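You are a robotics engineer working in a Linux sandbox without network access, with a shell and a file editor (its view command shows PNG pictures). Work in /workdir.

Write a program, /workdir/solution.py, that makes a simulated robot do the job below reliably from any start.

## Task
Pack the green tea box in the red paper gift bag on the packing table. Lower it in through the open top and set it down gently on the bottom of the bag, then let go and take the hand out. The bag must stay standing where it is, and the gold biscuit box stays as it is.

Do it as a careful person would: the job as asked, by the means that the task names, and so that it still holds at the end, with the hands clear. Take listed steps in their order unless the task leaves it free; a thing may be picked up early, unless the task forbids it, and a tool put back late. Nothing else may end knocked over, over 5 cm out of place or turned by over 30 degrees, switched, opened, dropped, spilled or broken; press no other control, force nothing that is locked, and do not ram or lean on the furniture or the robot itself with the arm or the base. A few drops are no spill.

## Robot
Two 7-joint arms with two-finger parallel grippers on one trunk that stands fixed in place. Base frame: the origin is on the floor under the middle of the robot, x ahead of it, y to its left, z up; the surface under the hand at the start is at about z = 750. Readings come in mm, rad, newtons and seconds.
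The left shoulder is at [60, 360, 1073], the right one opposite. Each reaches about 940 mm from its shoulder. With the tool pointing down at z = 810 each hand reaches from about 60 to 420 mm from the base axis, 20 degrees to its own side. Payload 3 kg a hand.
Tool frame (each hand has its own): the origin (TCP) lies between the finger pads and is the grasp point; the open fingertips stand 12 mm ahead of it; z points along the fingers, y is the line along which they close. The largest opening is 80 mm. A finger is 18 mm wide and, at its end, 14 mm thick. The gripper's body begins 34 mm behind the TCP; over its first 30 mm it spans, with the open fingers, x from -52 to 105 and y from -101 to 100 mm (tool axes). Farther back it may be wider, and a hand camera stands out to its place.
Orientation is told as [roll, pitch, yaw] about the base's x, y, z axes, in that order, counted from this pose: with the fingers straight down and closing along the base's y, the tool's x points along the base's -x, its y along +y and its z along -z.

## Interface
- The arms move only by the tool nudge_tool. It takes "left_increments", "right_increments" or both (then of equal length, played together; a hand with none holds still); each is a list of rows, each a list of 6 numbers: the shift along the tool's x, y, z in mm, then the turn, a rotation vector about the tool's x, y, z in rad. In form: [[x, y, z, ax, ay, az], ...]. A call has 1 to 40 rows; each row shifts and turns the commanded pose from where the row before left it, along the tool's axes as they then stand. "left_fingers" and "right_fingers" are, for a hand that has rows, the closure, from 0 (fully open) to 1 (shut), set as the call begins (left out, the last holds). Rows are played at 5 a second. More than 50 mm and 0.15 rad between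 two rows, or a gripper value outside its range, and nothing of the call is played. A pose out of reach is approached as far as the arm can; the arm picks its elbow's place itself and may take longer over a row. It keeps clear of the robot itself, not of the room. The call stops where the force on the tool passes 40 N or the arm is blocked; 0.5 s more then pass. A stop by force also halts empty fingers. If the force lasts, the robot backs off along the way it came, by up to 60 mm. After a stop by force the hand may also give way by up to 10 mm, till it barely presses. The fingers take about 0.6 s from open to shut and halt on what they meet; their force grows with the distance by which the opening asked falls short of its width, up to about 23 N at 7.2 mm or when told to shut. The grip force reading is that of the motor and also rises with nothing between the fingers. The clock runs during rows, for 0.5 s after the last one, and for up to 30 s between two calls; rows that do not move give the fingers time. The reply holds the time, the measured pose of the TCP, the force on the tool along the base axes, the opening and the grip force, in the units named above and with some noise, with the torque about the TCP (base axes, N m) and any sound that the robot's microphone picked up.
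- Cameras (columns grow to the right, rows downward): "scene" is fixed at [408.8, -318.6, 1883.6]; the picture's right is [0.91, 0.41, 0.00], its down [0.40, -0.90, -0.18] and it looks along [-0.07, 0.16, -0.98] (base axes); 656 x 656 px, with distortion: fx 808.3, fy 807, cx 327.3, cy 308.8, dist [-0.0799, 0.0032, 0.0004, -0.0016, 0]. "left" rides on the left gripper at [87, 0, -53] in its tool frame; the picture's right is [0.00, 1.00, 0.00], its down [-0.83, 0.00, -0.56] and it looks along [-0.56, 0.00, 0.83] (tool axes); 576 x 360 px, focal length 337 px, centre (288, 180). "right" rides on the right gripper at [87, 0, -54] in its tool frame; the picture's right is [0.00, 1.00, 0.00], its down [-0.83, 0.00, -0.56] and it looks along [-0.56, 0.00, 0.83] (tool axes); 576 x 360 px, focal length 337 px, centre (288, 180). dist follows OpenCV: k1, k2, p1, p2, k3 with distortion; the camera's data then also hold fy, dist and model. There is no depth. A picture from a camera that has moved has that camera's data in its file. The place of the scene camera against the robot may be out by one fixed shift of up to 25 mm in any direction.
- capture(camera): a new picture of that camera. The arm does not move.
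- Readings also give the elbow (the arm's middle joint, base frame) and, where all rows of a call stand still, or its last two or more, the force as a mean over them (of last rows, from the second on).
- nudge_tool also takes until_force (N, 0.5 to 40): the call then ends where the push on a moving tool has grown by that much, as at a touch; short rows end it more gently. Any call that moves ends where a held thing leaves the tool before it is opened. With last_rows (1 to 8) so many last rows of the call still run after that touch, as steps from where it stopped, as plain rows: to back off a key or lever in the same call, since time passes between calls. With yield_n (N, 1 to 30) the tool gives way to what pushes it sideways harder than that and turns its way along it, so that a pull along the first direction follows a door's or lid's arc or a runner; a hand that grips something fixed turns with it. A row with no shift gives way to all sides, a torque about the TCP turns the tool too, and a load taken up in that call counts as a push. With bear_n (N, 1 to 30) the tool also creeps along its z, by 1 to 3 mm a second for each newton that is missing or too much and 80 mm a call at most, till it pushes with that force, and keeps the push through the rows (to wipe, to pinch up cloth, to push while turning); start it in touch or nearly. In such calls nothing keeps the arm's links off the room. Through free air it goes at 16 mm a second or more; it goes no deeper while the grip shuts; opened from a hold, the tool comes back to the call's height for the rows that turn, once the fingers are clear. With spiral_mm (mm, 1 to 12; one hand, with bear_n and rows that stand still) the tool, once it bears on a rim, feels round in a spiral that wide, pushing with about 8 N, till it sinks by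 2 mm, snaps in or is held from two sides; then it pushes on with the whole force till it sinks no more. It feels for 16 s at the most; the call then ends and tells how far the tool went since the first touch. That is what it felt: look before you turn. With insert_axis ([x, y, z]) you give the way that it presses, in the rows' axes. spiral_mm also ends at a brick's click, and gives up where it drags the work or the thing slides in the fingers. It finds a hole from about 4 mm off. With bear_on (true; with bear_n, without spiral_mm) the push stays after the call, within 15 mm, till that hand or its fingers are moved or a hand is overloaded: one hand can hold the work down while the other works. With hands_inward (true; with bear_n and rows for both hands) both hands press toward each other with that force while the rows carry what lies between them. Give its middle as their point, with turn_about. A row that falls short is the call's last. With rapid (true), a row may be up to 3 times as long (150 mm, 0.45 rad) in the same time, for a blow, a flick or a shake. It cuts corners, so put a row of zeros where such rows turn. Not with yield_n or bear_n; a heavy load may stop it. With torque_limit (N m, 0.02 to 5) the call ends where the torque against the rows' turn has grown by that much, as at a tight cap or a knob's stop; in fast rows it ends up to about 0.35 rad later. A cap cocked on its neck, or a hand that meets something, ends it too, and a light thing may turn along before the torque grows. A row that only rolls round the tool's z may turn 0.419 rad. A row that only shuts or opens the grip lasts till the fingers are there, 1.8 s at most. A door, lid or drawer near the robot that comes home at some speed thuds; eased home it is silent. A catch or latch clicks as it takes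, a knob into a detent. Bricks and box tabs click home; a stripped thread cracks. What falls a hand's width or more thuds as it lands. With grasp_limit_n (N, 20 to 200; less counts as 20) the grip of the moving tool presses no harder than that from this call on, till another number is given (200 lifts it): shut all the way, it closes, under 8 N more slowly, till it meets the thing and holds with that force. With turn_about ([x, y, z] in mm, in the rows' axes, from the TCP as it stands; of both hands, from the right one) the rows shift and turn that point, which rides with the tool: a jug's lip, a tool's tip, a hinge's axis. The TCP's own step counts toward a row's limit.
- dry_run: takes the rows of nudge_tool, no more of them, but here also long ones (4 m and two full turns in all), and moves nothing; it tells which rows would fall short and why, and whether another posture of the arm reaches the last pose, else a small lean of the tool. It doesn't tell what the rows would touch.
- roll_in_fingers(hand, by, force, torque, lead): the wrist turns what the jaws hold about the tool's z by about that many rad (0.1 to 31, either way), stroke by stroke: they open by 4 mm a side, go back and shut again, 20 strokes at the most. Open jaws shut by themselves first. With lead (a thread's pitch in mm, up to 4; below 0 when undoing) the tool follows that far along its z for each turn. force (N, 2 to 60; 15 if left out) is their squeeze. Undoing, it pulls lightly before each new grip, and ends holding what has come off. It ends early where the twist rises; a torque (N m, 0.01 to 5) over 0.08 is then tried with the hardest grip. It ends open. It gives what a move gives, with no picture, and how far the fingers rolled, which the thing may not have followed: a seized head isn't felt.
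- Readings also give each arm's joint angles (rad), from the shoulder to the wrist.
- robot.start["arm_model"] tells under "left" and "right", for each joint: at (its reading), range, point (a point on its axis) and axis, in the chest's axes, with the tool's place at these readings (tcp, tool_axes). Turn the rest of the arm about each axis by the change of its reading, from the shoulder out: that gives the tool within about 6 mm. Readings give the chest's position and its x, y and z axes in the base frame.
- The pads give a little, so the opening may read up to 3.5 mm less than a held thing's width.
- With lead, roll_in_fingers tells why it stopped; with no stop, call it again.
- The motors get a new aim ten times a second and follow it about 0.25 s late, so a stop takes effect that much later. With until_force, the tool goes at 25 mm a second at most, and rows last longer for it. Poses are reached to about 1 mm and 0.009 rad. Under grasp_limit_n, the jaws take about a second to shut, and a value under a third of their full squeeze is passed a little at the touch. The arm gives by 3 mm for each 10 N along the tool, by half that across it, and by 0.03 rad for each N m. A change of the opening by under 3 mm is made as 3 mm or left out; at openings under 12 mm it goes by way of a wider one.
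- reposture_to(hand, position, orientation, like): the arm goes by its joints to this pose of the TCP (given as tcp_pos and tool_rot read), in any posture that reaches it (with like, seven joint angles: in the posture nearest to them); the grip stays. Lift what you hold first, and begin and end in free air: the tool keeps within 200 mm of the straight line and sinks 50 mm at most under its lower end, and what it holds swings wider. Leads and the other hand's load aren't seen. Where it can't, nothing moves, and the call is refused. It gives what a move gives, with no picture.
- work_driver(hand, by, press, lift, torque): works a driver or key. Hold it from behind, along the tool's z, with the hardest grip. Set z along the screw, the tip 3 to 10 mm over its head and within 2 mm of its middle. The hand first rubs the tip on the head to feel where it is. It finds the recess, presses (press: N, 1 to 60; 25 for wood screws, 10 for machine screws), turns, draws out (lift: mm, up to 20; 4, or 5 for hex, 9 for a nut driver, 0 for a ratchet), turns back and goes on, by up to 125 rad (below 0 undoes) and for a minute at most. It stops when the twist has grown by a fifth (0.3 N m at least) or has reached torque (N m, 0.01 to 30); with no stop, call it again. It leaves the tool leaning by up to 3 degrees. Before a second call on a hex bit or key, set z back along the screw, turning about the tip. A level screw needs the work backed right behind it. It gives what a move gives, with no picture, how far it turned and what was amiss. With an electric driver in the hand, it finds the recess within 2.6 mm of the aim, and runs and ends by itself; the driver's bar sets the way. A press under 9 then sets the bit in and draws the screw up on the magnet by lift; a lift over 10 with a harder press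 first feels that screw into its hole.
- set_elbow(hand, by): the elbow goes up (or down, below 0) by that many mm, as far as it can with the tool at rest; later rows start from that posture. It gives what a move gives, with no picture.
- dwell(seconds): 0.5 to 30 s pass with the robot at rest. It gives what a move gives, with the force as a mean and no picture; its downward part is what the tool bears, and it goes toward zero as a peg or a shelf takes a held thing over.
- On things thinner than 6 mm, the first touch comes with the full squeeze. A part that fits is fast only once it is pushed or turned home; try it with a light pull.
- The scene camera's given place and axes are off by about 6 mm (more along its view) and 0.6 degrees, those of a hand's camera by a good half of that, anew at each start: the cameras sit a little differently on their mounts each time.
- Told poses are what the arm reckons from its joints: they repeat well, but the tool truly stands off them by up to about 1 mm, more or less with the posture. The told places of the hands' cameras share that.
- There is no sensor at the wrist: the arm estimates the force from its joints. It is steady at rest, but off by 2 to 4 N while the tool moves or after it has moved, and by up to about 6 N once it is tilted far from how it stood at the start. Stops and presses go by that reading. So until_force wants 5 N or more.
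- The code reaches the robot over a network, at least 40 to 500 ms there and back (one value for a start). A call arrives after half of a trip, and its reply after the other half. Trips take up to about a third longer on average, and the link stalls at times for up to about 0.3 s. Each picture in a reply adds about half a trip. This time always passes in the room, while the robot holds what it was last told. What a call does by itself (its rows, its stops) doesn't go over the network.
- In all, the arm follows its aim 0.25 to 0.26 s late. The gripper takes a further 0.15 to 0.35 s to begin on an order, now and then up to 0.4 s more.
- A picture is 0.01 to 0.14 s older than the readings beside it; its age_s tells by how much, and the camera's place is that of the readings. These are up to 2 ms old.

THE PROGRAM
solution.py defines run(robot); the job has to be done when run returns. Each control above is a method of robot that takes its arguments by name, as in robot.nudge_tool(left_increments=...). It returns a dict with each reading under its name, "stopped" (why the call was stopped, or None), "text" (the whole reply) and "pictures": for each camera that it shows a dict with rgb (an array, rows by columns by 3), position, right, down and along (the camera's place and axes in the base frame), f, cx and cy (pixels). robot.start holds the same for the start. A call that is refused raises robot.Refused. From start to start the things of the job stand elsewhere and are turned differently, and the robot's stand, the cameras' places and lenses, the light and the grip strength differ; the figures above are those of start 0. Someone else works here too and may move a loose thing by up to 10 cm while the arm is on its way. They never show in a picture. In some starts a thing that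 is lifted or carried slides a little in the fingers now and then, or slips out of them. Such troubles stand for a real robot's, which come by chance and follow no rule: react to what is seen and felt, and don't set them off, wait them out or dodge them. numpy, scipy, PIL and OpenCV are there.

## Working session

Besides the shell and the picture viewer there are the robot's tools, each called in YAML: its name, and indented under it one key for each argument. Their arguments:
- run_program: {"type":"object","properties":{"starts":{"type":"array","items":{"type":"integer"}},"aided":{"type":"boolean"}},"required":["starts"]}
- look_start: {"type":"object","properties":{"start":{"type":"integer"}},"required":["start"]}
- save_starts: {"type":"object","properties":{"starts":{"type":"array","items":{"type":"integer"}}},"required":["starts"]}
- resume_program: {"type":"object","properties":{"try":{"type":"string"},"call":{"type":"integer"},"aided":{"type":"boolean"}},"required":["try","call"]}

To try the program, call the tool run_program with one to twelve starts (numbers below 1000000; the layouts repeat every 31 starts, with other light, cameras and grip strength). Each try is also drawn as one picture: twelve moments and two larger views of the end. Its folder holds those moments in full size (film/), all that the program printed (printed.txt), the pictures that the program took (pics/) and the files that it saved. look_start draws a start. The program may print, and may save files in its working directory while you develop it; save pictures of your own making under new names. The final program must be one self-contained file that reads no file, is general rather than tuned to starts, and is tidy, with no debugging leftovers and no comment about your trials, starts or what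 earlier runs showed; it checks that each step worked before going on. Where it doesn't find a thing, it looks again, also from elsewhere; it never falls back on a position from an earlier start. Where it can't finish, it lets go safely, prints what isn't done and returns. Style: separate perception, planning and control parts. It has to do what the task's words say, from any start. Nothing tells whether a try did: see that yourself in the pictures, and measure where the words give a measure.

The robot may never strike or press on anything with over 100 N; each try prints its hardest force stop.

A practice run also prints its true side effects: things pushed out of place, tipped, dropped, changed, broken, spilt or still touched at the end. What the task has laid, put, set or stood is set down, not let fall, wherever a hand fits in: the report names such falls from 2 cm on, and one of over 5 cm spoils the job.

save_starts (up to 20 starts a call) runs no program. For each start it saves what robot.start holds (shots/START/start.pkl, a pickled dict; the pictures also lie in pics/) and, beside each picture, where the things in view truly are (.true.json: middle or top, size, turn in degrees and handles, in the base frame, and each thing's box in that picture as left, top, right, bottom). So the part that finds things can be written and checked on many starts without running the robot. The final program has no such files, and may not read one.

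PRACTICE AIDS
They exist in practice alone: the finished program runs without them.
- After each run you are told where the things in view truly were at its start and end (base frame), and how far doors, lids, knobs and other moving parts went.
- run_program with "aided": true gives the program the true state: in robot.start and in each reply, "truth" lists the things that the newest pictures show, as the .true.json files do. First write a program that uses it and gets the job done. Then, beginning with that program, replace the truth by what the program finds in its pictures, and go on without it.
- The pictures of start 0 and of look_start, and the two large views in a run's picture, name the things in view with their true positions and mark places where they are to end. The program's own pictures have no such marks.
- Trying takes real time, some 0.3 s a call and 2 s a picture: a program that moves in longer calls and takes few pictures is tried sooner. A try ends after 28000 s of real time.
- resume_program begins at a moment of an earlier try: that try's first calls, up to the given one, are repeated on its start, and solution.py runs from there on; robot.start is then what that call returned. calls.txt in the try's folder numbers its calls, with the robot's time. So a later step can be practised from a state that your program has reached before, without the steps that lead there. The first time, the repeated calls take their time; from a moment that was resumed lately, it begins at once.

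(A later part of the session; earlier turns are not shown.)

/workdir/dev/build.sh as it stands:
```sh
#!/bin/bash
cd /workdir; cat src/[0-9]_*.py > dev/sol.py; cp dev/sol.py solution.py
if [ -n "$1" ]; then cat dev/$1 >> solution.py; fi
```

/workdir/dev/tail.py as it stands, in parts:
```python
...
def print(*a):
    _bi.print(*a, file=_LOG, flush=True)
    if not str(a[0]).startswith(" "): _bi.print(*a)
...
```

```bash
cd /workdir; bash dev/build.sh; python3 - <<'E'
import ast,re,collections
s=open('solution.py').read(); t=ast.parse(s)
defs=set()
for n in ast.walk(t):
    if isinstance(n,(ast.FunctionDef,ast.ClassDef)): defs.add(n.name)
    if isinstance(n,(ast.Import,ast.ImportFrom)):
        for a in n.names: defs.add(a.asname or a.name)
    if isinstance(n,ast.Name) and isinstance(n.ctx,ast.Store): defs.add(n.id)
    if isinstance(n,ast.Attribute) and isinstance(n.ctx,ast.Store): defs.add(n.attr)
used=collections.Counter()
for n in ast.walk(t):
    if isinstance(n,ast.Name) and isinstance(n.ctx,ast.Load): used[n.id]+=1
    if isinstance(n,ast.Attribute) and isinstance(n.ctx,ast.Load): used[n.attr]+=1
print('unused:',sorted(d for d in defs if not used[d]))
for f in ast.walk(t):
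    if isinstance(f,ast.FunctionDef):
        st={n.id for n in ast.walk(f) if isinstance(n,ast.Name) and isinstance(n.ctx,ast.Store)}|{a.arg for a in f.args.args}
        ld={n.id for n in ast.walk(f) if isinstance(n,ast.Name) and isinstance(n.ctx,ast.Load)}
        if st-ld-{'_','self'}: print(f.name,st-ld-{'_','self'})
print('long:',[i+1 for i,l in enumerate(s.split('\n')) if len(l)>120], len(s.split('\n')))
E
bash dev/build.sh tail.py
```

```text
unused: ['_']
long: [] 1930
```

run_program:
  starts: [131,152,167,169,148,126,110,115,188,170,153,178]

```text
start 131: the program ran to its end; ended at 144 s after 49 calls; force stops 0; side effects: none; picture: runs/058_start131/film.png
truly, at the start (base frame, mm): tea box middle [378.0, 330.0, 815.0], turned -90.0 degrees; red gift bag middle [501.0, 50.0, 883.0]; red cord middle [437.0, 54.0, 1009.0]
truly, at the end (base frame, mm): tea box middle [481.0, -3.0, 816.0], turned 2.0 degrees; red gift bag middle [501.0, 50.0, 883.0]; biscuit box middle [528.0, 330.0, 815.0], turned -90.0 degrees; red cord middle [437.0, 54.0, 1009.0]
Pack h130 r ln22 o28 w70 gap18
Setback: the load slipped out of the fingers.
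Pack h130 r ln22 o28 w70 gap20
The tea box is packed in the bag.

start 152: the program ran to its end; ended at 208 s after 84 calls; force stops 0; side effects: none; picture: runs/058_start152/film.png
truly, at the start (base frame, mm): tea box middle [538.0, 642.0, 815.0], turned -83.0 degrees; red gift bag middle [501.0, 250.0, 883.0]; red cord middle [437.0, 254.0, 1009.0]
truly, at the end (base frame, mm): tea box middle [493.0, 304.0, 816.0], turned 171.0 degrees; red gift bag middle [501.0, 250.0, 883.0]; biscuit box middle [515.0, 518.0, 815.0], turned -94.0 degrees; red cord middle [437.0, 253.0, 1009.0]; marker pen middle [465.0, 730.0, 759.0], turned -86.0 degrees
Pack h130 l ln22 o28 w70 gap25
Setback: the load slipped out of the fingers.
Pack h130 l ln22 o28 w70 gap13
Setback: the load slipped out of the fingers.
Pack h130 l ln22 o28 w70 gap9
Setback: the load slipped out of the fingers.
Pack h130 l ln22 o28 w70 gap10
Setback: the load slipped out of the fingers.
Pack h130 l ln22 o28 w70 gap12
The tea box is packed in the bag.

start 167: the program ran to its end; ended at 230 s after 93 calls; force stops 0; side effects: none; picture: runs/058_start167/film.png
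truly, at the start (base frame, mm): tea box middle [470.0, -90.0, 815.0], turned -94.0 degrees; red gift bag middle [501.0, -350.0, 883.0]; red cord middle [437.0, -346.0, 1009.0]
truly, at the end (base frame, mm): tea box middle [492.0, -292.0, 816.0], turned -8.0 degrees; red gift bag middle [501.0, -350.0, 883.0]; red cord middle [437.0, -346.0, 1009.0]; biscuit box middle [539.0, -70.0, 815.0], turned -90.0 degrees; marker pen middle [465.0, 130.0, 759.0], turned -86.0 degrees
Move h130 l ln0 o0 w54 gap1 to [400. -30.]
Setback: the load slipped out of the fingers.
Move h130 l ln20 o35 w54 gap1 to [397.5 -64.9]
Pack h130 r ln22 o28 w70 gap27
Setback: the load slipped out of the fingers.
Pack h130 r ln22 o28 w70 gap31
Setback: the load slipped out of the fingers.
Pack h130 r ln22 o28 w70 gap27
The tea box is packed in the bag.

start 169: the program ran to its end; ended at 100 s after 29 calls; force stops 0; side effects: none; picture: runs/058_start169/film.png
truly, at the start (base frame, mm): tea box middle [480.0, -5.0, 815.0], turned -148.0 degrees; red gift bag middle [501.0, -350.0, 883.0]; red cord middle [437.0, -346.0, 1009.0]; red cord middle [582.0, -355.0, 928.0]
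truly, at the end (base frame, mm): tea box middle [491.0, -293.0, 816.0], turned 172.0 degrees; red gift bag middle [501.0, -350.0, 883.0]; red cord middle [437.0, -347.0, 1009.0]; red cord middle [582.0, -355.0, 928.0]
Pack h130 r ln22 o28 w70 gap56
The tea box is packed in the bag.

start 148: the program ran to its end; ended at 138 s after 45 calls; force stops 0; side effects: none; picture: runs/058_start148/film.png
truly, at the start (base frame, mm): tea box middle [515.0, 140.0, 815.0], turned -113.0 degrees; red gift bag middle [551.0, -100.0, 883.0]; red cord middle [487.0, -96.0, 1009.0]; red cord middle [632.0, -105.0, 928.0]
truly, at the end (base frame, mm): tea box middle [543.0, -44.0, 816.0], turned 172.0 degrees; red gift bag middle [554.0, -100.0, 883.0]; red cord middle [489.0, -96.0, 1009.0]; red cord middle [635.0, -105.0, 928.0]
Move h130 l ln20 o0 w54 gap9 to [460. 210.]
Pack h130 l ln22 o28 w70 gap34
The tea box is packed in the bag.

start 126: the program ran to its end; ended at 587 s after 203 calls; force stops 1, the hardest at 40 N; side effects: none; picture: runs/058_start126/film.png
truly, at the start (base frame, mm): tea box middle [479.0, -167.0, 815.0], turned -75.0 degrees; red gift bag middle [501.0, -400.0, 883.0]; red cord middle [437.0, -396.0, 1009.0]; red cord middle [582.0, -405.0, 928.0]
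truly, at the end (base frame, mm): tea box middle [341.0, -137.0, 795.0], turned -95.0 degrees; red gift bag middle [501.0, -400.0, 883.0]; red cord middle [437.0, -396.0, 1009.0]; marker pen middle [463.0, 91.0, 759.0], turned -88.0 degrees; biscuit box middle [650.0, -203.0, 815.0], turned -90.0 degrees; red cord middle [582.0, -405.0, 928.0]; rubber stamp middle [500.0, 215.0, 789.0], turned -85.0 degrees
Move h130 r ln-50 o18 w70 gap38 to [425.6 -72.6]
Pack h130 r ln22 o28 w70 gap55
Setback: the load slipped out of the fingers.
Tip l gap9 ln0 [ 332.7 -178.5  772.5] y30.5 to [ 292.2 -109.5  795. ] y30.5
Move h90 r ln-45 o45 w70 gap49 to [328.4 -70.1]
Setback: the load slipped out of the fingers.
Move h90 r ln-45 o45 w70 gap30 to [362.8 -63.3]
Pack h130 r ln22 o28 w70 gap71
Setback: the load slipped out of the fingers.
Drag r gap14 ln15 [125.7 -17.3 772.5] y55.2 to [ 310.  -120.   772.5] y25.2
Drag r gap15 ln15 [191.  -53.  772.5] y43.6 to [ 310.  -120.   772.5] y13.6
Tip l gap33 ln0 [ 311.5 -115.9  772.5] y15.6 to [290.1 -38.9 795. ] y15.6
Move h90 r ln-45 o45 w70 gap58 to [319.9 -78.8]
Pack h130 r ln22 o28 w70 gap91
Setback: the load slipped out of the fingers.
Drag l gap33 ln15 [471.2 -31.4 772.5] y16.2 to [340.  -60.  772.5] y-13.8
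Tip l gap31 ln0 [347.9 -58.9 772.5] y-4.6 to [ 341.6 -138.6  795. ] y-4.6
Setback: a move of the left hand ended early (the arm fell short).
Setback: a move of the left hand ended early (the arm fell short).
Setback: a move of the left hand ended early (the arm fell short).
Setback: a move of the left hand ended early (the arm fell short).
Setback: a move of the left hand ended early (the arm fell short).
Setback: a move of the left hand ended early (the arm fell short).
Not done: the tea box is not packed in the bag.
Not done: the last checks and the clearing of the hands were cut short, as a move of the left hand ended early (the arm fell short).

start 110: the program ran to its end; ended at 140 s after 48 calls; force stops 0; side effects: none; picture: runs/058_start110/film.png
truly, at the start (base frame, mm): tea box middle [589.0, -96.0, 815.0], turned -111.0 degrees; red gift bag middle [501.0, -350.0, 883.0]; red cord middle [437.0, -346.0, 1009.0]
truly, at the end (base frame, mm): tea box middle [490.0, -294.0, 816.0], turned -8.0 degrees; red gift bag middle [501.0, -350.0, 883.0]; red cord middle [437.0, -346.0, 1009.0]; red cord middle [582.0, -355.0, 928.0]
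Move h130 r ln-20 o18 w70 gap13 to [542.7 -13.6]
Pack h130 r ln22 o28 w70 gap33
The tea box is packed in the bag.

start 115: the program ran to its end; ended at 279 s after 108 calls; force stops 0; side effects: none; picture: runs/058_start115/film.png
truly, at the start (base frame, mm): tea box middle [632.0, 4.0, 815.0], turned 43.0 degrees; red gift bag middle [501.0, -350.0, 883.0]; red cord middle [437.0, -346.0, 1009.0]
truly, at the end (base frame, mm): tea box middle [490.0, -295.0, 816.0], turned -8.0 degrees; red gift bag middle [502.0, -350.0, 883.0]; red cord middle [438.0, -346.0, 1009.0]; red cord middle [583.0, -355.0, 928.0]; biscuit box middle [650.0, -192.0, 815.0], turned -90.0 degrees
Pack h130 r ln22 o28 w70 gap29
Setback: the load slipped out of the fingers.
Move h90 l ln-45 o45 w70 gap55 to [653.  19.]
Setback: the load did not come to rest (stopped in row 4 (left hand): the force on the tool changed by as much as was asked; the commanded pose now lies on the row's line, as far along as the tool got).
Move h90 l ln35 o-45 w56 gap15 to [593.  79.]
Setback: the load slipped out of the fingers.
Move h90 l ln-45 o45 w70 gap35 to [646.6  22. ]
Pack h130 r ln22 o28 w70 gap33
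The tea box is packed in the bag.

start 188: the program ran to its end; ended at 510 s after 206 calls; force stops 0; side effects: none; picture: runs/058_start188/film.png
truly, at the start (base frame, mm): tea box middle [479.0, -167.0, 815.0], turned -75.0 degrees; red gift bag middle [501.0, -400.0, 883.0]; red cord middle [437.0, -396.0, 1009.0]
truly, at the end (base frame, mm): tea box middle [495.0, -345.0, 816.0], turned 172.0 degrees; red gift bag middle [501.0, -400.0, 883.0]; red cord middle [437.0, -396.0, 1009.0]; red cord middle [582.0, -405.0, 928.0]; biscuit box middle [651.0, -204.0, 815.0], turned -92.0 degrees
Move h130 r ln-50 o18 w70 gap39 to [425.4 -72.6]
Pack h130 r ln22 o28 w70 gap56
Setback: the load slipped out of the fingers.
Move h130 r ln-20 o0 w70 gap15 to [400. -90.]
Setback: the load did not come to rest (stopped in row 3 (right hand): the force on the tool changed by as much as was asked; the commanded pose now lies on the row's line, as far along as the tool got).
Pack h130 r ln22 o28 w70 gap38
Setback: the load slipped out of the fingers.
Move h130 r ln-35 o18 w70 gap28 to [383.8 -82.2]
Pack h130 r ln22 o28 w70 gap47
Setback: the load slipped out of the fingers.
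Tip r gap8 ln0 [495.  -20.4 772.5] y60.4 to [564.6 -59.9 795. ] y60.4
Move h90 l ln-45 o45 w70 gap66 to [527.6 -65.1]
Setback: the load slipped out of the fingers.
Move h90 l ln-45 o45 w70 gap57 to [649.8  20.8]
Setback: the load slipped out of the fingers.
Move h90 l ln-45 o45 w70 gap67 to [592.3  15.3]
Pack h130 r ln22 o28 w70 gap89
The tea box is packed in the bag.

start 170: the program ran to its end; ended at 97 s after 32 calls; force stops 0; side effects: none; picture: runs/058_start170/film.png
truly, at the start (base frame, mm): tea box middle [582.0, 55.0, 815.0], turned 124.0 degrees; red gift bag middle [501.0, -350.0, 883.0]; red cord middle [437.0, -346.0, 1009.0]; red cord middle [582.0, -355.0, 928.0]
truly, at the end (base frame, mm): tea box middle [492.0, -296.0, 816.0], turned 171.0 degrees; red gift bag middle [502.0, -350.0, 883.0]; red cord middle [438.0, -347.0, 1010.0]; red cord middle [583.0, -355.0, 928.0]
Pack h130 r ln22 o28 w70 gap76
The tea box is packed in the bag.

start 153: the program ran to its end; ended at 89 s after 30 calls; force stops 0; side effects: none; picture: runs/058_start153/film.png
truly, at the start (base frame, mm): tea box middle [593.0, -32.0, 815.0], turned 65.0 degrees; red gift bag middle [501.0, -350.0, 883.0]; red cord middle [437.0, -346.0, 1009.0]; red cord middle [582.0, -355.0, 928.0]
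truly, at the end (base frame, mm): tea box middle [492.0, -296.0, 816.0], turned -9.0 degrees; red gift bag middle [501.0, -350.0, 883.0]; red cord middle [437.0, -347.0, 1009.0]; red cord middle [582.0, -355.0, 928.0]
Pack h130 r ln22 o28 w70 gap16
The tea box is packed in the bag.

start 178: the program ran to its end; ended at 356 s after 122 calls; force stops 0; side effects: none; picture: runs/058_start178/film.png
truly, at the start (base frame, mm): tea box middle [591.0, 124.0, 815.0], turned -92.0 degrees; red gift bag middle [501.0, -350.0, 883.0]; red cord middle [437.0, -346.0, 1009.0]
truly, at the end (base frame, mm): tea box middle [492.0, -294.0, 816.0], turned -8.0 degrees; red gift bag middle [501.0, -350.0, 883.0]; red cord middle [437.0, -346.0, 1009.0]; biscuit box middle [604.0, -70.0, 815.0], turned -90.0 degrees; red cord middle [582.0, -355.0, 928.0]; marker pen middle [465.0, 130.0, 759.0], turned -86.0 degrees
Pack h130 r ln22 o28 w70 gap49
Setback: the load slipped out of the fingers.
Pack h130 r ln22 o28 w70 gap62
Setback: the load slipped out of the fingers.
Pack h130 r ln22 o28 w70 gap61
Setback: the load slipped out of the fingers.
Drag l gap18 ln15 [749.3 265.3 772.5] y37.9 to [700.  120.  772.5] y-22.1
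Tip l gap22 ln0 [708.6 133.8 772.5] y-7.4 to [718.9 213.2 795. ] y-7.4
Move h90 r ln35 o-45 w70 gap7 to [566.3  78.5]
Pack h130 r ln22 o28 w54 gap14
The tea box is packed in the bag.
```

```bash
cd /workdir; n=$(grep -n "^Drag l gap33" runs/058_start126/log.txt | cut -d: -f1); tail -n +$n runs/058_start126/log.txt | cut -c1-520
```

```text
Drag l gap33 ln15 [471.2 -31.4 772.5] y16.2 to [340.  -60.  772.5] y-13.8
  t501 l 4r [ 376.1  311.8 1326.9] hd-57 ln0 w64.0 F[-0.8, -2.5, 0.4] q[-1.0, -0.91, 0.55, 1.98, 0.46, 1.95, 1.7]  
    plan_giving_way: [ 375.5 -306.  1326. ]
  t505 r 15r [ 375.7 -307.7 1325.7] hd-100 ln0 w55.8 F[-0.1, 0.8, -0.2] q[-0.49, -0.73, 0.36, 2.01, 0.25, 1.82, -1.55]  
  t510 l 19r [458.7 -43.2 890.2] hd-134 ln15 w64.0 F[-1.6, -2.5, 0.3] q[-1.09, -0.98, 1.85, 2.08, 0.87, 0.95, 1.12]  
  pic51 left
    refit: [471.6 -30.1 772.5] y16.6 m1.00
  t514 l 13r [472.5 -29.7 828.3] hd-134 ln15 w64.0 F[-1.4, -2.6, 0.9] q[-1.19, -1.05, 1.98, 2.07, 0.96, 0.85, 1.07]  
  t518 l 19r [476.8 -25.5 808.9] hd-133 ln15 w64.0 F[-2.2, -2.9, 1.5] q[-1.22, -1.07, 2.02, 2.06, 0.99, 0.83, 1.06] stopped in row 17 (left hand): the force on the tool changed by as much as was asked; the commanded pose now l 
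  t527 l 40r [389.2 -46.6 808.7] hd-154 ln15 w63.7 F[6.3, 0.2, 14.7] q[-1.0, -0.95, 2.05, 2.25, 1.03, 0.65, 0.8]  
  t531 l 17r [347.4 -56.9 808.4] hd-163 ln15 w63.7 F[3.6, -2.0, 14.5] q[-0.9, -0.89, 2.07, 2.32, 1.04, 0.58, 0.69]  
  t533 l 4r [345.3 -56.  887.7] hd-163 ln15 w64.0 F[-0.8, -2.2, -1.6] q[-0.72, -0.81, 1.81, 2.37, 0.87, 0.71, 0.76]  
  t535 l 6r [ 345.8  -55.8 1103.3] hd-163 ln15 w64.0 F[-1.6, -1.0, -1.9] q[-0.43, -0.81, 1.24, 2.2, 0.58, 1.18, 0.82]  
  t539 r 14r [ 557.7 -403.  1269.8] hd177 ln-26 w55.8 F[1.5, 0.3, -1.3] q[-0.78, 0.25, 0.85, 1.28, -0.14, 2.14, 0.1]  
  pic52 right
    fit_rim: [ 502.4 -400.3 1046. ] y86.6 m0.95 len910 ends235
    sight_box: tea [355.8 -68.5 795. ] y-4.5 m0.77 False
    plan_giving_way: [ 241.5   96.3 1326. ]
  t544 l 15r [ 242.8   96.4 1326.3] hd139 ln0 w64.0 F[-0.3, -1.1, -0.5] q[0.13, -0.78, 0.45, 2.0, 0.33, 1.86, -0.16]  
  t548 r 14r [ 392.2  -72.1 1133.3] hd166 ln-26 w55.8 F[2.5, 0.0, -0.2] q[-0.69, -0.43, 1.08, 2.06, 0.6, 1.72, 0.48]  
  pic53 right
    sight_box: tea [347.9 -58.9 772.5] y-4.6 m0.97 True
    sight_box: gold [ 414.2 -263.   815. ] y63.1 m0.39 False
    sight_box: gold [ 413.1 -248.3  815. ] y31.7 m0.31 False
Tip l gap31 ln0 [347.9 -58.9 772.5] y-4.6 to [ 341.6 -138.6  795. ] y-4.6
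  t552 l 4r [ 242.2   96.3 1326.3] hd139 ln0 w80.0 F[-0.3, -1.2, -1.2] q[0.13, -0.78, 0.45, 2.0, 0.33, 1.86, -0.16]  
    plan_giving_way: [ 359.1 -246.1 1326. ]
  t555 r 15r [ 357.4 -246.3 1325.1] hd146 ln0 w55.8 F[-0.6, 0.0, -0.9] q[-0.65, -0.86, 0.51, 2.0, 0.41, 1.91, 0.43]  
  t560 l 19r [350.2 -42.5 890.3] hd176 ln0 w80.0 F[-0.6, -0.7, 2.1] q[-1.09, -0.29, 2.07, 2.45, 0.72, 0.54, 0.32]  
  pic54 left
    refit: [347.5 -58.2 772.5] y-4.2 m1.00
  t565 l 17r [347.4 -43.3 805.4] hd176 ln0 w80.0 F[0.1, -1.1, 1.2] q[-1.35, -0.51, 2.4, 2.38, 1.1, 0.47, 0.04]  
  t575 l 40r [ 338.2 -173.3  835.2] hd176 ln-0 w80.0 F[-1.8, -1.4, -1.7] q[-1.12, -1.62, 1.62, 1.38, 1.08, 1.84, 0.5]  TEXT left hand out of reach, approached as far as the arm can: row 38 (row 38: the arm would meet the other arm; short by 5.0 mm and 0.0 rad) | left joints allow a turn about the tool's z of: [0.0, -1.571] | stops so far: 1, the hardest at 40 N
Setback: a move of the left hand ended early (the arm fell short).
    plan_giving_way: [ 308.8 -561.5 1326. ]
  t580 r 15r [ 308.  -561.4 1326.7] hd143 ln0 w55.8 F[-0.1, 0.2, 0.0] q[-0.77, -0.66, 0.05, 2.02, 0.03, 1.78, -0.08]  
  t581 l 8r [ 338.5 -173.3  840.4] hd176 ln-0 w80.0 F[-1.8, -2.5, -3.9] q[-1.12, -1.62, 1.61, 1.38, 1.07, 1.85, 0.5]  TEXT left hand out of reach, approached as far as the arm can: row 1 (row 1: the arm would meet the other arm; short by 25.0 mm and 0.0 rad) | left joints allow a turn about the tool's z of: [0.0, -1.571] | stops so far: 1, the hardest at 40 N
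Setback: a move of the left hand ended early (the arm fell short).
  t582 l 8r [ 338.6 -173.3  840.3] hd176 ln-0 w80.0 F[-1.6, -2.6, -3.8] q[-1.12, -1.62, 1.61, 1.38, 1.07, 1.85, 0.5]  TEXT left hand out of reach, approached as far as the arm can: row 1 (row 1: the arm would meet the other arm; short by 30.0 mm and 0.0 rad) | left joints allow a turn about the tool's z of: [0.0, -1.571] | stops so far: 1, the hardest at 40 N
Setback: a move of the left hand ended early (the arm fell short).
  t583 l 8r [ 338.6 -173.3  840.4] hd176 ln-0 w80.0 F[-1.7, -2.6, -3.8] q[-1.12, -1.62, 1.61, 1.38, 1.07, 1.85, 0.5]  TEXT left hand out of reach, approached as far as the arm can: row 1 (row 1: the arm would meet the other arm; short by 30.0 mm and 0.0 rad) | left joints allow a turn about the tool's z of: [0.0, -1.571] | stops so far: 1, the hardest at 40 N
Setback: a move of the left hand ended early (the arm fell short).
  t584 l 8r [ 338.6 -173.3  840.4] hd176 ln-0 w80.0 F[-1.7, -2.5, -3.8] q[-1.12, -1.62, 1.61, 1.38, 1.07, 1.85, 0.5]  TEXT left hand out of reach, approached as far as the arm can: row 1 (row 1: the arm would meet the other arm; short by 30.0 mm and 0.0 rad) | left joints allow a turn about the tool's z of: [0.0, -1.571] | stops so far: 1, the hardest at 40 N
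Setback: a move of the left hand ended early (the arm fell short).
  t585 l 8r [ 338.6 -173.3  840.4] hd176 ln-0 w80.0 F[-1.7, -2.6, -3.9] q[-1.12, -1.62, 1.61, 1.38, 1.07, 1.85, 0.5]  TEXT left hand out of reach, approached as far as the arm can: row 1 (row 1: the arm would meet the other arm; short by 30.0 mm and 0.0 rad) | left joints allow a turn about the tool's z of: [0.0, -1.571] | stops so far: 1, the hardest at 40 N
Setback: a move of the left hand ended early (the arm fell short).
Not done: the tea box is not packed in the bag.
  t586 l 8r [ 338.6 -173.3  840.3] hd176 ln-0 w80.0 F[-1.7, -2.6, -3.9] q[-1.12, -1.62, 1.61, 1.38, 1.07, 1.85, 0.5]  TEXT left hand out of reach, approached as far as the arm can: row 1 (row 1: the arm would meet the other arm; short by 30.0 mm and 0.0 rad) | left joints allow a turn about the tool's z of: [0.0, -1.571] | stops so far: 1, the hardest at 40 N
Not done: the last checks and the clearing of the hands were cut short, as a move of the left hand ended early (the arm fell short).
```

View /workdir/runs/058_start126/film.png

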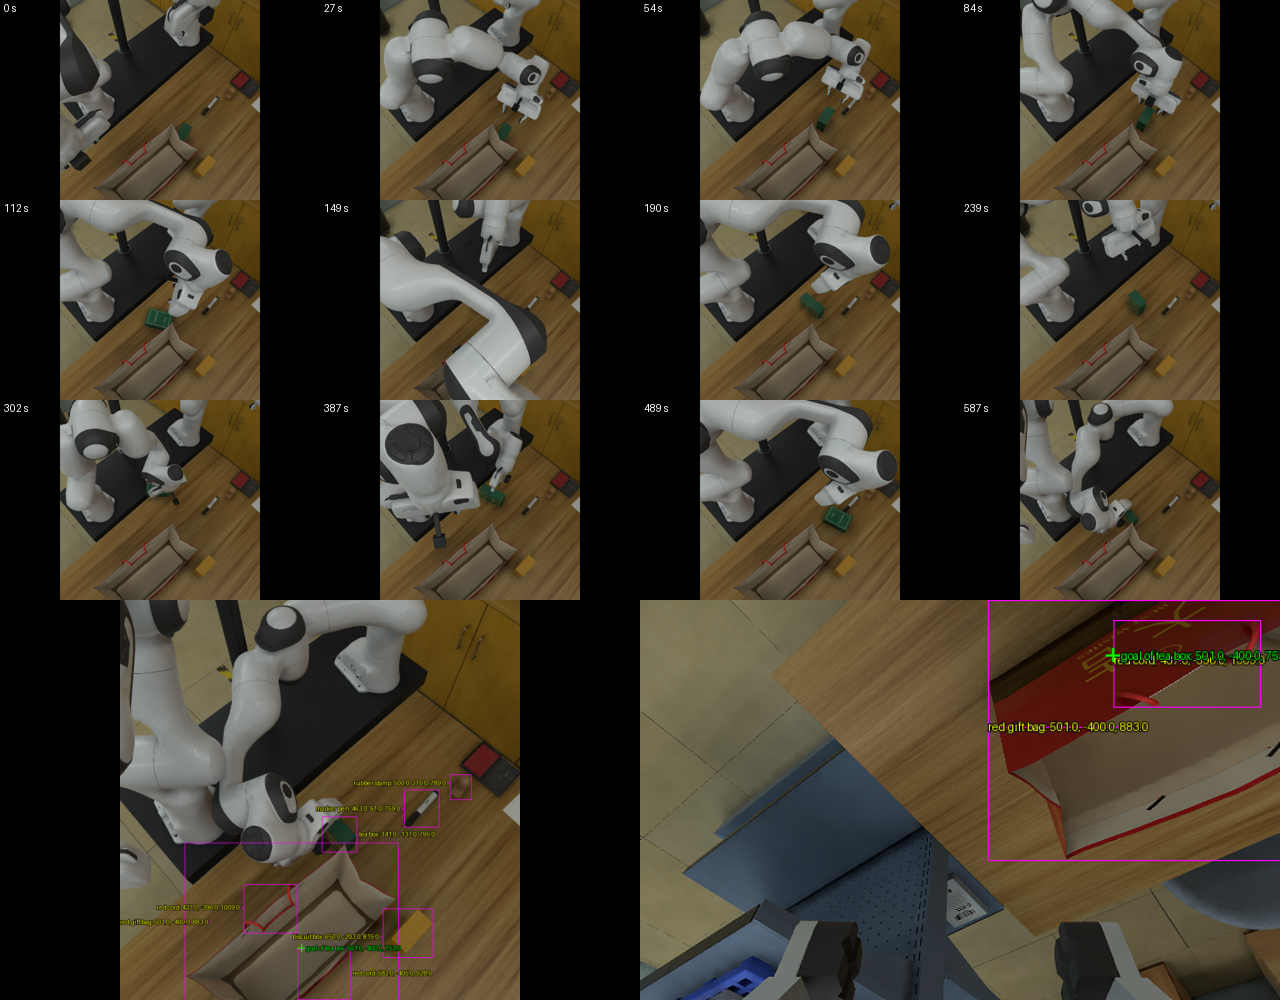

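```bash
cd /workdir; grep -n "TEXT\|passed\|40 N" runs/058_start126/log.txt | cut -c1-420 | head -5; n=$(grep -n "^Drag r gap14" runs/058_start126/log.txt | cut -d: -f1); sed -n "$n,$((n+36))p" runs/058_start126/log.txt | cut -c1-260; grep -l "would meet" runs/*/log.txt; grep -ho "row [0-9]*: the arm would [a-z ]*" runs/*/log.txt | sed 's/row [0-9]*//' | sort | uniq -c
```

```text
73:  t98 r 12r [ 438.4 -124.1 1127.1] hd102 ln22 w15.6 F[-0.6, 0.2, -1.4] q[-0.72, -0.8, 1.14, 2.19, 0.34, 1.39, 1.55] stopped in row 9 (right hand): the held thing left the tool; the commanded pose is now the measured one TEXT right joints allow a turn about the tool's z of: [1.047, -5.76] | heard: thud | stopped in row 9 (right hand): the held thing left the tool; the commanded pose is now the measured one
168:  t260 r 12r [ 311.5  -57.9 1211.8] hd-9 ln22 w34.4 F[1.1, -0.4, -0.6] q[-0.17, -0.52, 0.69, 2.05, 0.52, 1.82, -2.54] stopped in row 12 (right hand): the held thing left the tool; the commanded pose is now the measured one TEXT right joints allow a turn about the tool's z of: [5.585, -1.222] | heard: thud, thud | stopped in row 12 (right hand): the held thing left the tool; the commanded pose is now the measured 
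190:  t302 r 40r [238.3 -40.9 808.8] hd-16 ln15 w30.2 F[0.2, 0.6, -0.3] q[0.85, 0.14, 0.19, 2.74, 0.6, 0.4, -2.4] stopped in row 40 (right hand): the force on the tool passed its limit at 40 N (the readings are from after th 
282:  t478 r 12r [ 366.5 -106.1 1079.5] hd150 ln22 w34.3 F[0.7, 0.8, -1.1] q[-0.26, -0.96, 0.99, 2.6, 0.5, 1.03, 0.83] stopped in row 7 (right hand): the held thing left the tool; the commanded pose is now the measured one TEXT right joints allow a turn about the tool's z of: [1.571, -5.236] | heard: thud | stops so far: 1, the hardest at 40 N | stopped in row 7 (right hand): the held thing left the tool; the command
333:  t575 l 40r [ 338.2 -173.3  835.2] hd176 ln-0 w80.0 F[-1.8, -1.4, -1.7] q[-1.12, -1.62, 1.62, 1.38, 1.08, 1.84, 0.5]  TEXT left hand out of reach, approached as far as the arm can: row 38 (row 38: the arm would meet the other arm; short by 5.0 mm and 0.0 rad) | left joints allow a turn about the tool's z of: [0.0, -1.571] | stops so far: 1, the hardest at 40 N
Drag r gap14 ln15 [125.7 -17.3 772.5] y55.2 to [ 310.  -120.   772.5] y25.2
  t280 r 4r [  87.9   14.3 1132.6] hd-34 ln-26 w30.2 F[-0.5, 0.4, -1.2] q[0.75, -0.6, 0.78, 2.33, -0.0, 1.46, -1.15]  
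  t285 r 19r [183.6   0.9 890.9] hd-5 ln15 w30.2 F[0.8, 0.8, -0.4] q[0.97, -0.1, 0.22, 2.71, 0.45, 0.67, -2.25]  
  pic31 right
    refit: [129.4 -17.5 772.5] y55.9 m0.63
  t289 r 13r [169.3   3.8 828.5] hd-4 ln15 w30.2 F[0.4, 0.2, -0.1] q[0.99, 0.1, 0.26, 2.71, 0.54, 0.46, -2.33]  
  t294 r 19r [163.3   4.4 807.7] hd-4 ln15 w30.1 F[0.9, -0.5, 0.3] q[1.0, 0.17, 0.28, 2.7, 0.58, 0.39, -2.35] stopped in row 17 (right hand): the force on the tool changed by as much as was asked; the commanded pose now  
  t302 r 40r [238.3 -40.9 808.8] hd-16 ln15 w30.2 F[0.2, 0.6, -0.3] q[0.85, 0.14, 0.19, 2.74, 0.6, 0.4, -2.4] stopped in row 40 (right hand): the force on the tool passed its limit at 40 N (the readings are from after th 
  t304 r 4r [238.4 -40.8 893.3] hd-16 ln15 w30.2 F[1.0, -0.3, 0.0] q[0.83, -0.15, 0.18, 2.76, 0.46, 0.65, -2.25]  
  t306 r 4r [238.4 -40.6 893.2] hd-16 ln15 w56.2 F[1.0, -0.5, 0.2] q[0.83, -0.15, 0.18, 2.76, 0.46, 0.65, -2.25]  
  t308 r 6r [ 238.   -41.8 1102.7] hd-16 ln15 w56.2 F[1.1, 0.9, -1.0] q[0.79, -0.55, 0.13, 2.51, 0.32, 1.29, -2.07]  
  t312 r 14r [ 446.6 -398.9 1269. ] hd-3 ln-25 w56.2 F[0.1, -0.1, -0.1] q[0.51, -0.88, -0.4, 2.39, -0.44, 1.17, -2.82]  
  pic32 right
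    fit_rim: [ 501.1 -402.2 1046. ] y86.6 m0.97 len975 ends265
    sight_box: None
  t318 r 20r [ 160.5  -13.9 1130.8] hd-46 ln-26 w56.2 F[-1.6, 0.0, -1.6] q[0.41, -0.75, 0.86, 2.37, 0.12, 1.48, -1.28]  
  pic33 right
    sight_box: tea [191.  -53.  772.5] y43.6 m0.95 True
    sight_box: None
    sight_box: None
Drag r gap15 ln15 [191.  -53.  772.5] y43.6 to [ 310.  -120.   772.5] y13.6
  t322 r 4r [ 160.6  -14.1 1130.9] hd-46 ln-26 w64.2 F[-1.6, 0.0, -1.4] q[0.41, -0.75, 0.86, 2.37, 0.12, 1.48, -1.28]  
  t327 r 19r [206.4 -57.6 891.2] hd-16 ln15 w64.2 F[1.6, 0.9, 0.8] q[0.7, -0.24, 0.38, 2.85, 0.59, 0.66, -2.29]  
  pic34 right
    refit: [192.2 -53.1 772.5] y44.1 m0.91
  t331 r 13r [191.4 -53.7 827.8] hd-16 ln15 w64.2 F[1.1, 0.1, 0.8] q[0.75, 0.0, 0.41, 2.85, 0.68, 0.41, -2.34]  
  t335 r 19r [186.4 -52.4 809.2] hd-16 ln15 w64.2 F[1.2, 0.5, -0.1] q[0.75, 0.09, 0.43, 2.84, 0.74, 0.34, -2.4] stopped in row 16 (right hand): the force on the tool changed by as much as was asked; the commanded pose now  
  t344 r 40r [271.4 -94.4 808.3] hd-37 ln15 w64.1 F[-6.4, 3.0, 16.0] q[0.6, 0.1, 0.31, 2.82, 0.8, 0.33, -2.36]  
  t348 r 16r [ 306.6 -112.6  808.4] hd-45 ln15 w64.1 F[-3.1, 2.2, 14.1] q[0.55, 0.11, 0.26, 2.8, 0.8, 0.32, -2.32]  
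  t350 r 4r [ 306.5 -114.6  889.3] hd-46 ln15 w64.2 F[1.0, -0.1, -0.3] q[0.52, -0.21, 0.23, 2.85, 0.58, 0.58, -2.1]  
  t352 r 6r [ 305.7 -114.1 1102.2] hd-46 ln15 w64.2 F[0.3, 0.3, 0.5] q[0.47, -0.65, 0.16, 2.59, 0.37, 1.26, -1.87]  
  t356 r 14r [ 447.  -399.5 1269.8] hd-3 ln-26 w64.2 F[-0.8, 0.4, -0.8] q[0.36, -0.85, -0.31, 2.4, -0.33, 1.12, -2.91]  
  pic35 right
    fit_rim: [ 500.9 -402.1 1046. ] y86.6 m0.98 len955 ends270
    sight_box: tea [ 312.9 -120.8  795. ] y12.4 m0.79 False
  t361 r 14r [ 257.4 -129.2 1132.2] hd14 ln-26 w64.2 F[-0.2, 0.2, -0.3] q[0.71, -1.12, 0.26, 2.87, -0.03, 1.01, -2.5]  
  pic36 right
runs/058_start126/log.txt
      7 : the arm would meet the other arm
```

```bash
cd /workdir; for s in 115 188; do n=$(grep -n "did not come to rest" runs/058_start$s/log.txt | cut -d: -f1); sed -n "$((n-22)),$((n+16))p" runs/058_start$s/log.txt | cut -c1-200; echo; done
```

```text
  pic9 right
    sight_box: tea [775.8  31.8 795. ] y10.5 m0.97 True
    sight_box: gold [ 666.9 -168.3  815. ] y-26.4 m0.39 False
    sight_box: gold [ 664.3 -165.   815. ] y-19.9 m0.40 False
Move h90 l ln-45 o45 w70 gap55 to [653.  19.]
  t65 l 4r [ 301.7  150.9 1325.5] hd-180 ln0 w69.9 F[0.1, 1.4, 0.2] q[0.66, -0.66, 0.03, 2.02, 0.02, 1.78, 0.69]  
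    plan_giving_way: [ 360.2 -249.9 1326. ]
  t70 r 21r [ 360.4 -249.4 1326.5] hd-57 ln-0 w56.2 F[0.7, 1.0, -0.5] q[-0.22, -0.71, 0.32, 2.01, 0.21, 1.81, -2.06]  
  t76 l 31r [673.3  11.8 878.7] hd11 ln-45 w69.9 F[0.3, 1.4, 2.2] q[0.8, 0.62, -0.3, 1.84, -1.3, 0.37, -1.19]  
  pic10 left
    refit: [774.1  31.6 795. ] y10.4 m1.00
  t80 l 17r [728.7  23.9 817. ] hd11 ln-45 w69.9 F[-0.1, 1.0, 1.1] q[0.7, 0.85, -0.29, 1.61, -1.28, 0.31, -1.21]  
  pic11 left
    sight_held_box: d[-1.3  0.6  1.1] swing-0.2
  t83 l 5r [729.3  24.1 817.2] hd11 ln-45 w43.3 F[0.0, 0.8, 1.1] q[0.7, 0.85, -0.28, 1.61, -1.27, 0.31, -1.21]  
  t90 l 33r [654.7  20.2 884.9] hd56 ln45 w43.3 F[2.4, 2.8, 6.8] q[-0.07, 0.86, 0.55, 1.49, 0.39, 1.12, -2.02]  
  pic12 left
    sight_held_box: d[-1.3  1.5  1.8] swing0.8
  t91 l 20r [655.2  20.6 884.4] hd56 ln45 w43.3 F[1.0, -0.2, 0.2] q[-0.08, 0.86, 0.55, 1.48, 0.39, 1.13, -2.03] stopped in row 4 (left hand): the force on the tool changed by as much as was asked; the
  t92 l 19r [656.1  21.2 884.2] hd56 ln46 w43.3 F[1.2, 0.7, 0.0] q[-0.08, 0.87, 0.56, 1.48, 0.39, 1.13, -2.03] stopped in row 4 (left hand): the force on the tool changed by as much as was asked; the 
  t94 l 19r [656.2  21.  884.2] hd56 ln45 w43.3 F[1.4, 0.9, 0.5] q[-0.08, 0.87, 0.55, 1.48, 0.39, 1.13, -2.03] stopped in row 3 (left hand): the force on the tool changed by as much as was asked; the 
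  t95 l 19r [656.2  20.8 884.2] hd56 ln45 w43.3 F[1.3, 0.6, 0.1] q[-0.08, 0.87, 0.56, 1.48, 0.39, 1.13, -2.03] stopped in row 4 (left hand): the force on the tool changed by as much as was asked; the 
Setback: the load did not come to rest (stopped in row 4 (left hand): the force on the tool changed by as much as was asked; the commanded pose now lies on the row's line, as far along as the tool got
  t102 l 32r [729.   24.1 841.1] hd11 ln-45 w42.9 F[0.0, 1.2, 0.8] q[0.69, 0.8, -0.26, 1.64, -1.23, 0.34, -1.29]  
  pic13 left
    sight_held_box: d[-7.6 -0.7  0.7] swing-10.1
  t104 l 9r [729.2  24.4 840.6] hd10 ln-54 w42.9 F[0.1, 0.8, 1.3] q[0.86, 0.84, -0.44, 1.63, -1.49, 0.34, -0.93]  
  t108 l 18r [729.5  24.8 815.8] hd10 ln-55 w42.9 F[-1.4, 1.2, 6.0] q[0.86, 0.9, -0.45, 1.6, -1.53, 0.34, -0.86]  
  t110 l 4r [729.6  25.  815.8] hd10 ln-55 w56.2 F[0.5, 0.7, 1.8] q[0.86, 0.9, -0.45, 1.6, -1.52, 0.34, -0.86]  
  t112 l 4r [661.4  11.5 862.7] hd10 ln-55 w56.2 F[0.5, 0.4, 1.2] q[0.99, 0.68, -0.46, 1.85, -1.57, 0.42, -0.82]  
  t114 l 7r [ 660.5   11.6 1109.7] hd10 ln-55 w56.2 F[1.8, 0.3, 1.5] q[0.94, 0.22, -0.37, 1.92, -1.17, 0.61, -1.48]  
  t118 r 14r [ 444.2 -345.8 1269.7] hd-3 ln-26 w56.2 F[1.7, 0.2, -0.4] q[0.02, -0.81, 0.03, 2.42, -0.03, 1.09, -3.04]  
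  pic14 right
    fit_rim: [ 503.  -350.5 1046. ] y86.8 m0.97 len970 ends260
    sight_box: None
    plan_giving_way: [ 336.8  199.3 1326. ]
  t122 l 15r [ 335.8  198.6 1326.1] hd10 ln-0 w56.2 F[1.4, 1.8, 0.4] q[1.09, -0.72, -0.31, 2.02, -0.21, 1.81, -2.17]  
  t125 r 14r [ 719.8   23.1 1154.4] hd11 ln-26 w56.2 F[1.2, -0.4, -0.1] q[0.25, 0.46, 0.39, 1.4, -0.42, 0.93, -2.57]  
  pic15 right

    sight_box: gold [ 518.4 -204.8  815. ] y14.5 m0.38 True
    sight_box: gold [ 517.4 -205.4  815. ] y15.7 m0.45 True
  t100 r 20r [ 646.7 -254.1 1193. ] hd90 ln-26 w56.0 F[-2.4, -0.9, 1.6] q[-0.33, 0.08, 0.39, 1.71, 0.43, 1.35, 1.53]  
  pic13 right
    sight_box: gold [ 646.8 -203.3  815. ] y-89.8 m0.87 True
    sight_box: gold [ 646.9 -203.5  815. ] y-89.8 m0.94 True
Move h130 r ln-20 o0 w70 gap15 to [400. -90.]
  t103 r 4r [ 646.5 -253.9 1193.1] hd90 ln-26 w70.0 F[-2.5, -0.8, 1.7] q[-0.33, 0.08, 0.39, 1.71, 0.43, 1.35, 1.53]  
  t111 r 35r [428.8 -89.5 945.7] hd-74 ln-20 w70.0 F[0.9, 1.7, 1.5] q[-0.11, 0.0, 0.84, 2.4, -0.4, 0.93, -0.84]  
  pic14 right
    refit: [ 435.6 -114.8  815. ] y-74.1 m1.00
  t116 r 18r [ 435.7 -115.4  864.8] hd-74 ln-20 w70.0 F[0.1, 1.5, 1.8] q[-0.1, 0.22, 0.74, 2.44, -0.68, 0.8, -0.66]  
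  pic15 right
    sight_held_box: d[-1.2 -0.3  0.7] swing-0.3
  t118 r 5r [ 436.  -115.4  865.2] hd-74 ln-20 w44.0 F[-0.2, 0.4, 0.4] q[-0.1, 0.22, 0.74, 2.44, -0.68, 0.8, -0.66]  
  t123 r 21r [399.7 -90.3 886.8] hd-29 ln-20 w44.0 F[1.4, 0.1, -2.0] q[-0.11, 0.0, 0.81, 2.64, -0.76, 0.49, -1.25]  
  pic16 right
    sight_held_box: d[-0.7 -2.2  1.8] swing0.2
  t124 r 17r [399.6 -90.2 886.9] hd-29 ln-20 w43.7 F[-1.4, 1.7, 0.5] q[-0.11, 0.0, 0.81, 2.64, -0.76, 0.49, -1.25] stopped in row 2 (right hand): the force on the tool changed by as much as was asked;
  t126 r 17r [399.8 -90.  886.8] hd-29 ln-20 w43.7 F[-0.4, 1.2, 0.5] q[-0.11, 0.01, 0.81, 2.64, -0.76, 0.49, -1.25] stopped in row 3 (right hand): the force on the tool changed by as much as was asked
  t127 r 17r [399.7 -89.8 886.8] hd-29 ln-20 w43.7 F[-0.4, 1.9, -0.1] q[-0.11, 0.01, 0.81, 2.64, -0.76, 0.49, -1.25] stopped in row 3 (right hand): the force on the tool changed by as much as was aske
  t128 r 17r [399.9 -89.5 886.8] hd-29 ln-20 w43.7 F[-0.3, 1.5, -0.9] q[-0.1, 0.01, 0.81, 2.64, -0.76, 0.49, -1.25] stopped in row 3 (right hand): the force on the tool changed by as much as was asked
Setback: the load did not come to rest (stopped in row 3 (right hand): the force on the tool changed by as much as was asked; the commanded pose now lies on the row's line, as far along as the tool go
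  t133 r 20r [ 436.5 -115.2  888.1] hd-74 ln-20 w43.7 F[-1.8, 2.4, 0.0] q[-0.09, 0.14, 0.74, 2.45, -0.59, 0.81, -0.74]  
  pic17 right
    sight_held_box: d[-14.7   0.8  19.6] swing0.2
  t135 r 2r [ 436.5 -115.2  888.1] hd-74 ln-20 w43.7 F[-1.8, 2.2, 0.4] q[-0.09, 0.14, 0.74, 2.45, -0.59, 0.81, -0.74] stopped in row 2 (right hand): the force on the tool changed by as much as was ask
  t136 r 4r [ 436.5 -115.2  888.1] hd-74 ln-20 w55.7 F[-1.6, 2.2, 0.4] q[-0.09, 0.14, 0.74, 2.45, -0.59, 0.81, -0.74]  
  t138 r 4r [428.5 -88.  967.8] hd-74 ln-20 w55.7 F[-1.9, 0.9, 0.1] q[-0.06, -0.06, 0.79, 2.39, -0.33, 0.97, -0.92]  
  t140 r 4r [ 428.5  -88.6 1103. ] hd-74 ln-20 w55.7 F[-0.2, 0.9, -0.5] q[-0.01, -0.28, 0.71, 2.22, -0.15, 1.28, -1.14]  
  t143 r 14r [ 445.9 -395.9 1270.1] hd-3 ln-26 w55.7 F[-0.3, 1.7, -0.9] q[0.24, -0.83, -0.22, 2.41, -0.24, 1.1, -2.98]  
  pic18 right
    fit_rim: [ 498.8 -396.4 1046. ] y86.8 m0.91 len875 ends165
    sight_box: tea [429.5 -85.9 815. ] y16.9 m0.39 True
  t147 r 14r [ 383.3 -121.6 1192.8] hd16 ln-25 w55.7 F[-1.3, 0.3, -0.5] q[0.52, -0.76, 0.14, 2.57, -0.07, 0.91, -2.75]  
  pic19 right
    sight_box: tea [ 432.  -108.8  815. ] y-73.4 m0.98 True
    sight_box: gold [ 511.5 -202.9  815. ] y15.5 m0.37 True
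    sight_box: gold [ 511.2 -203.   815. ] y15.7 m0.46 True
```

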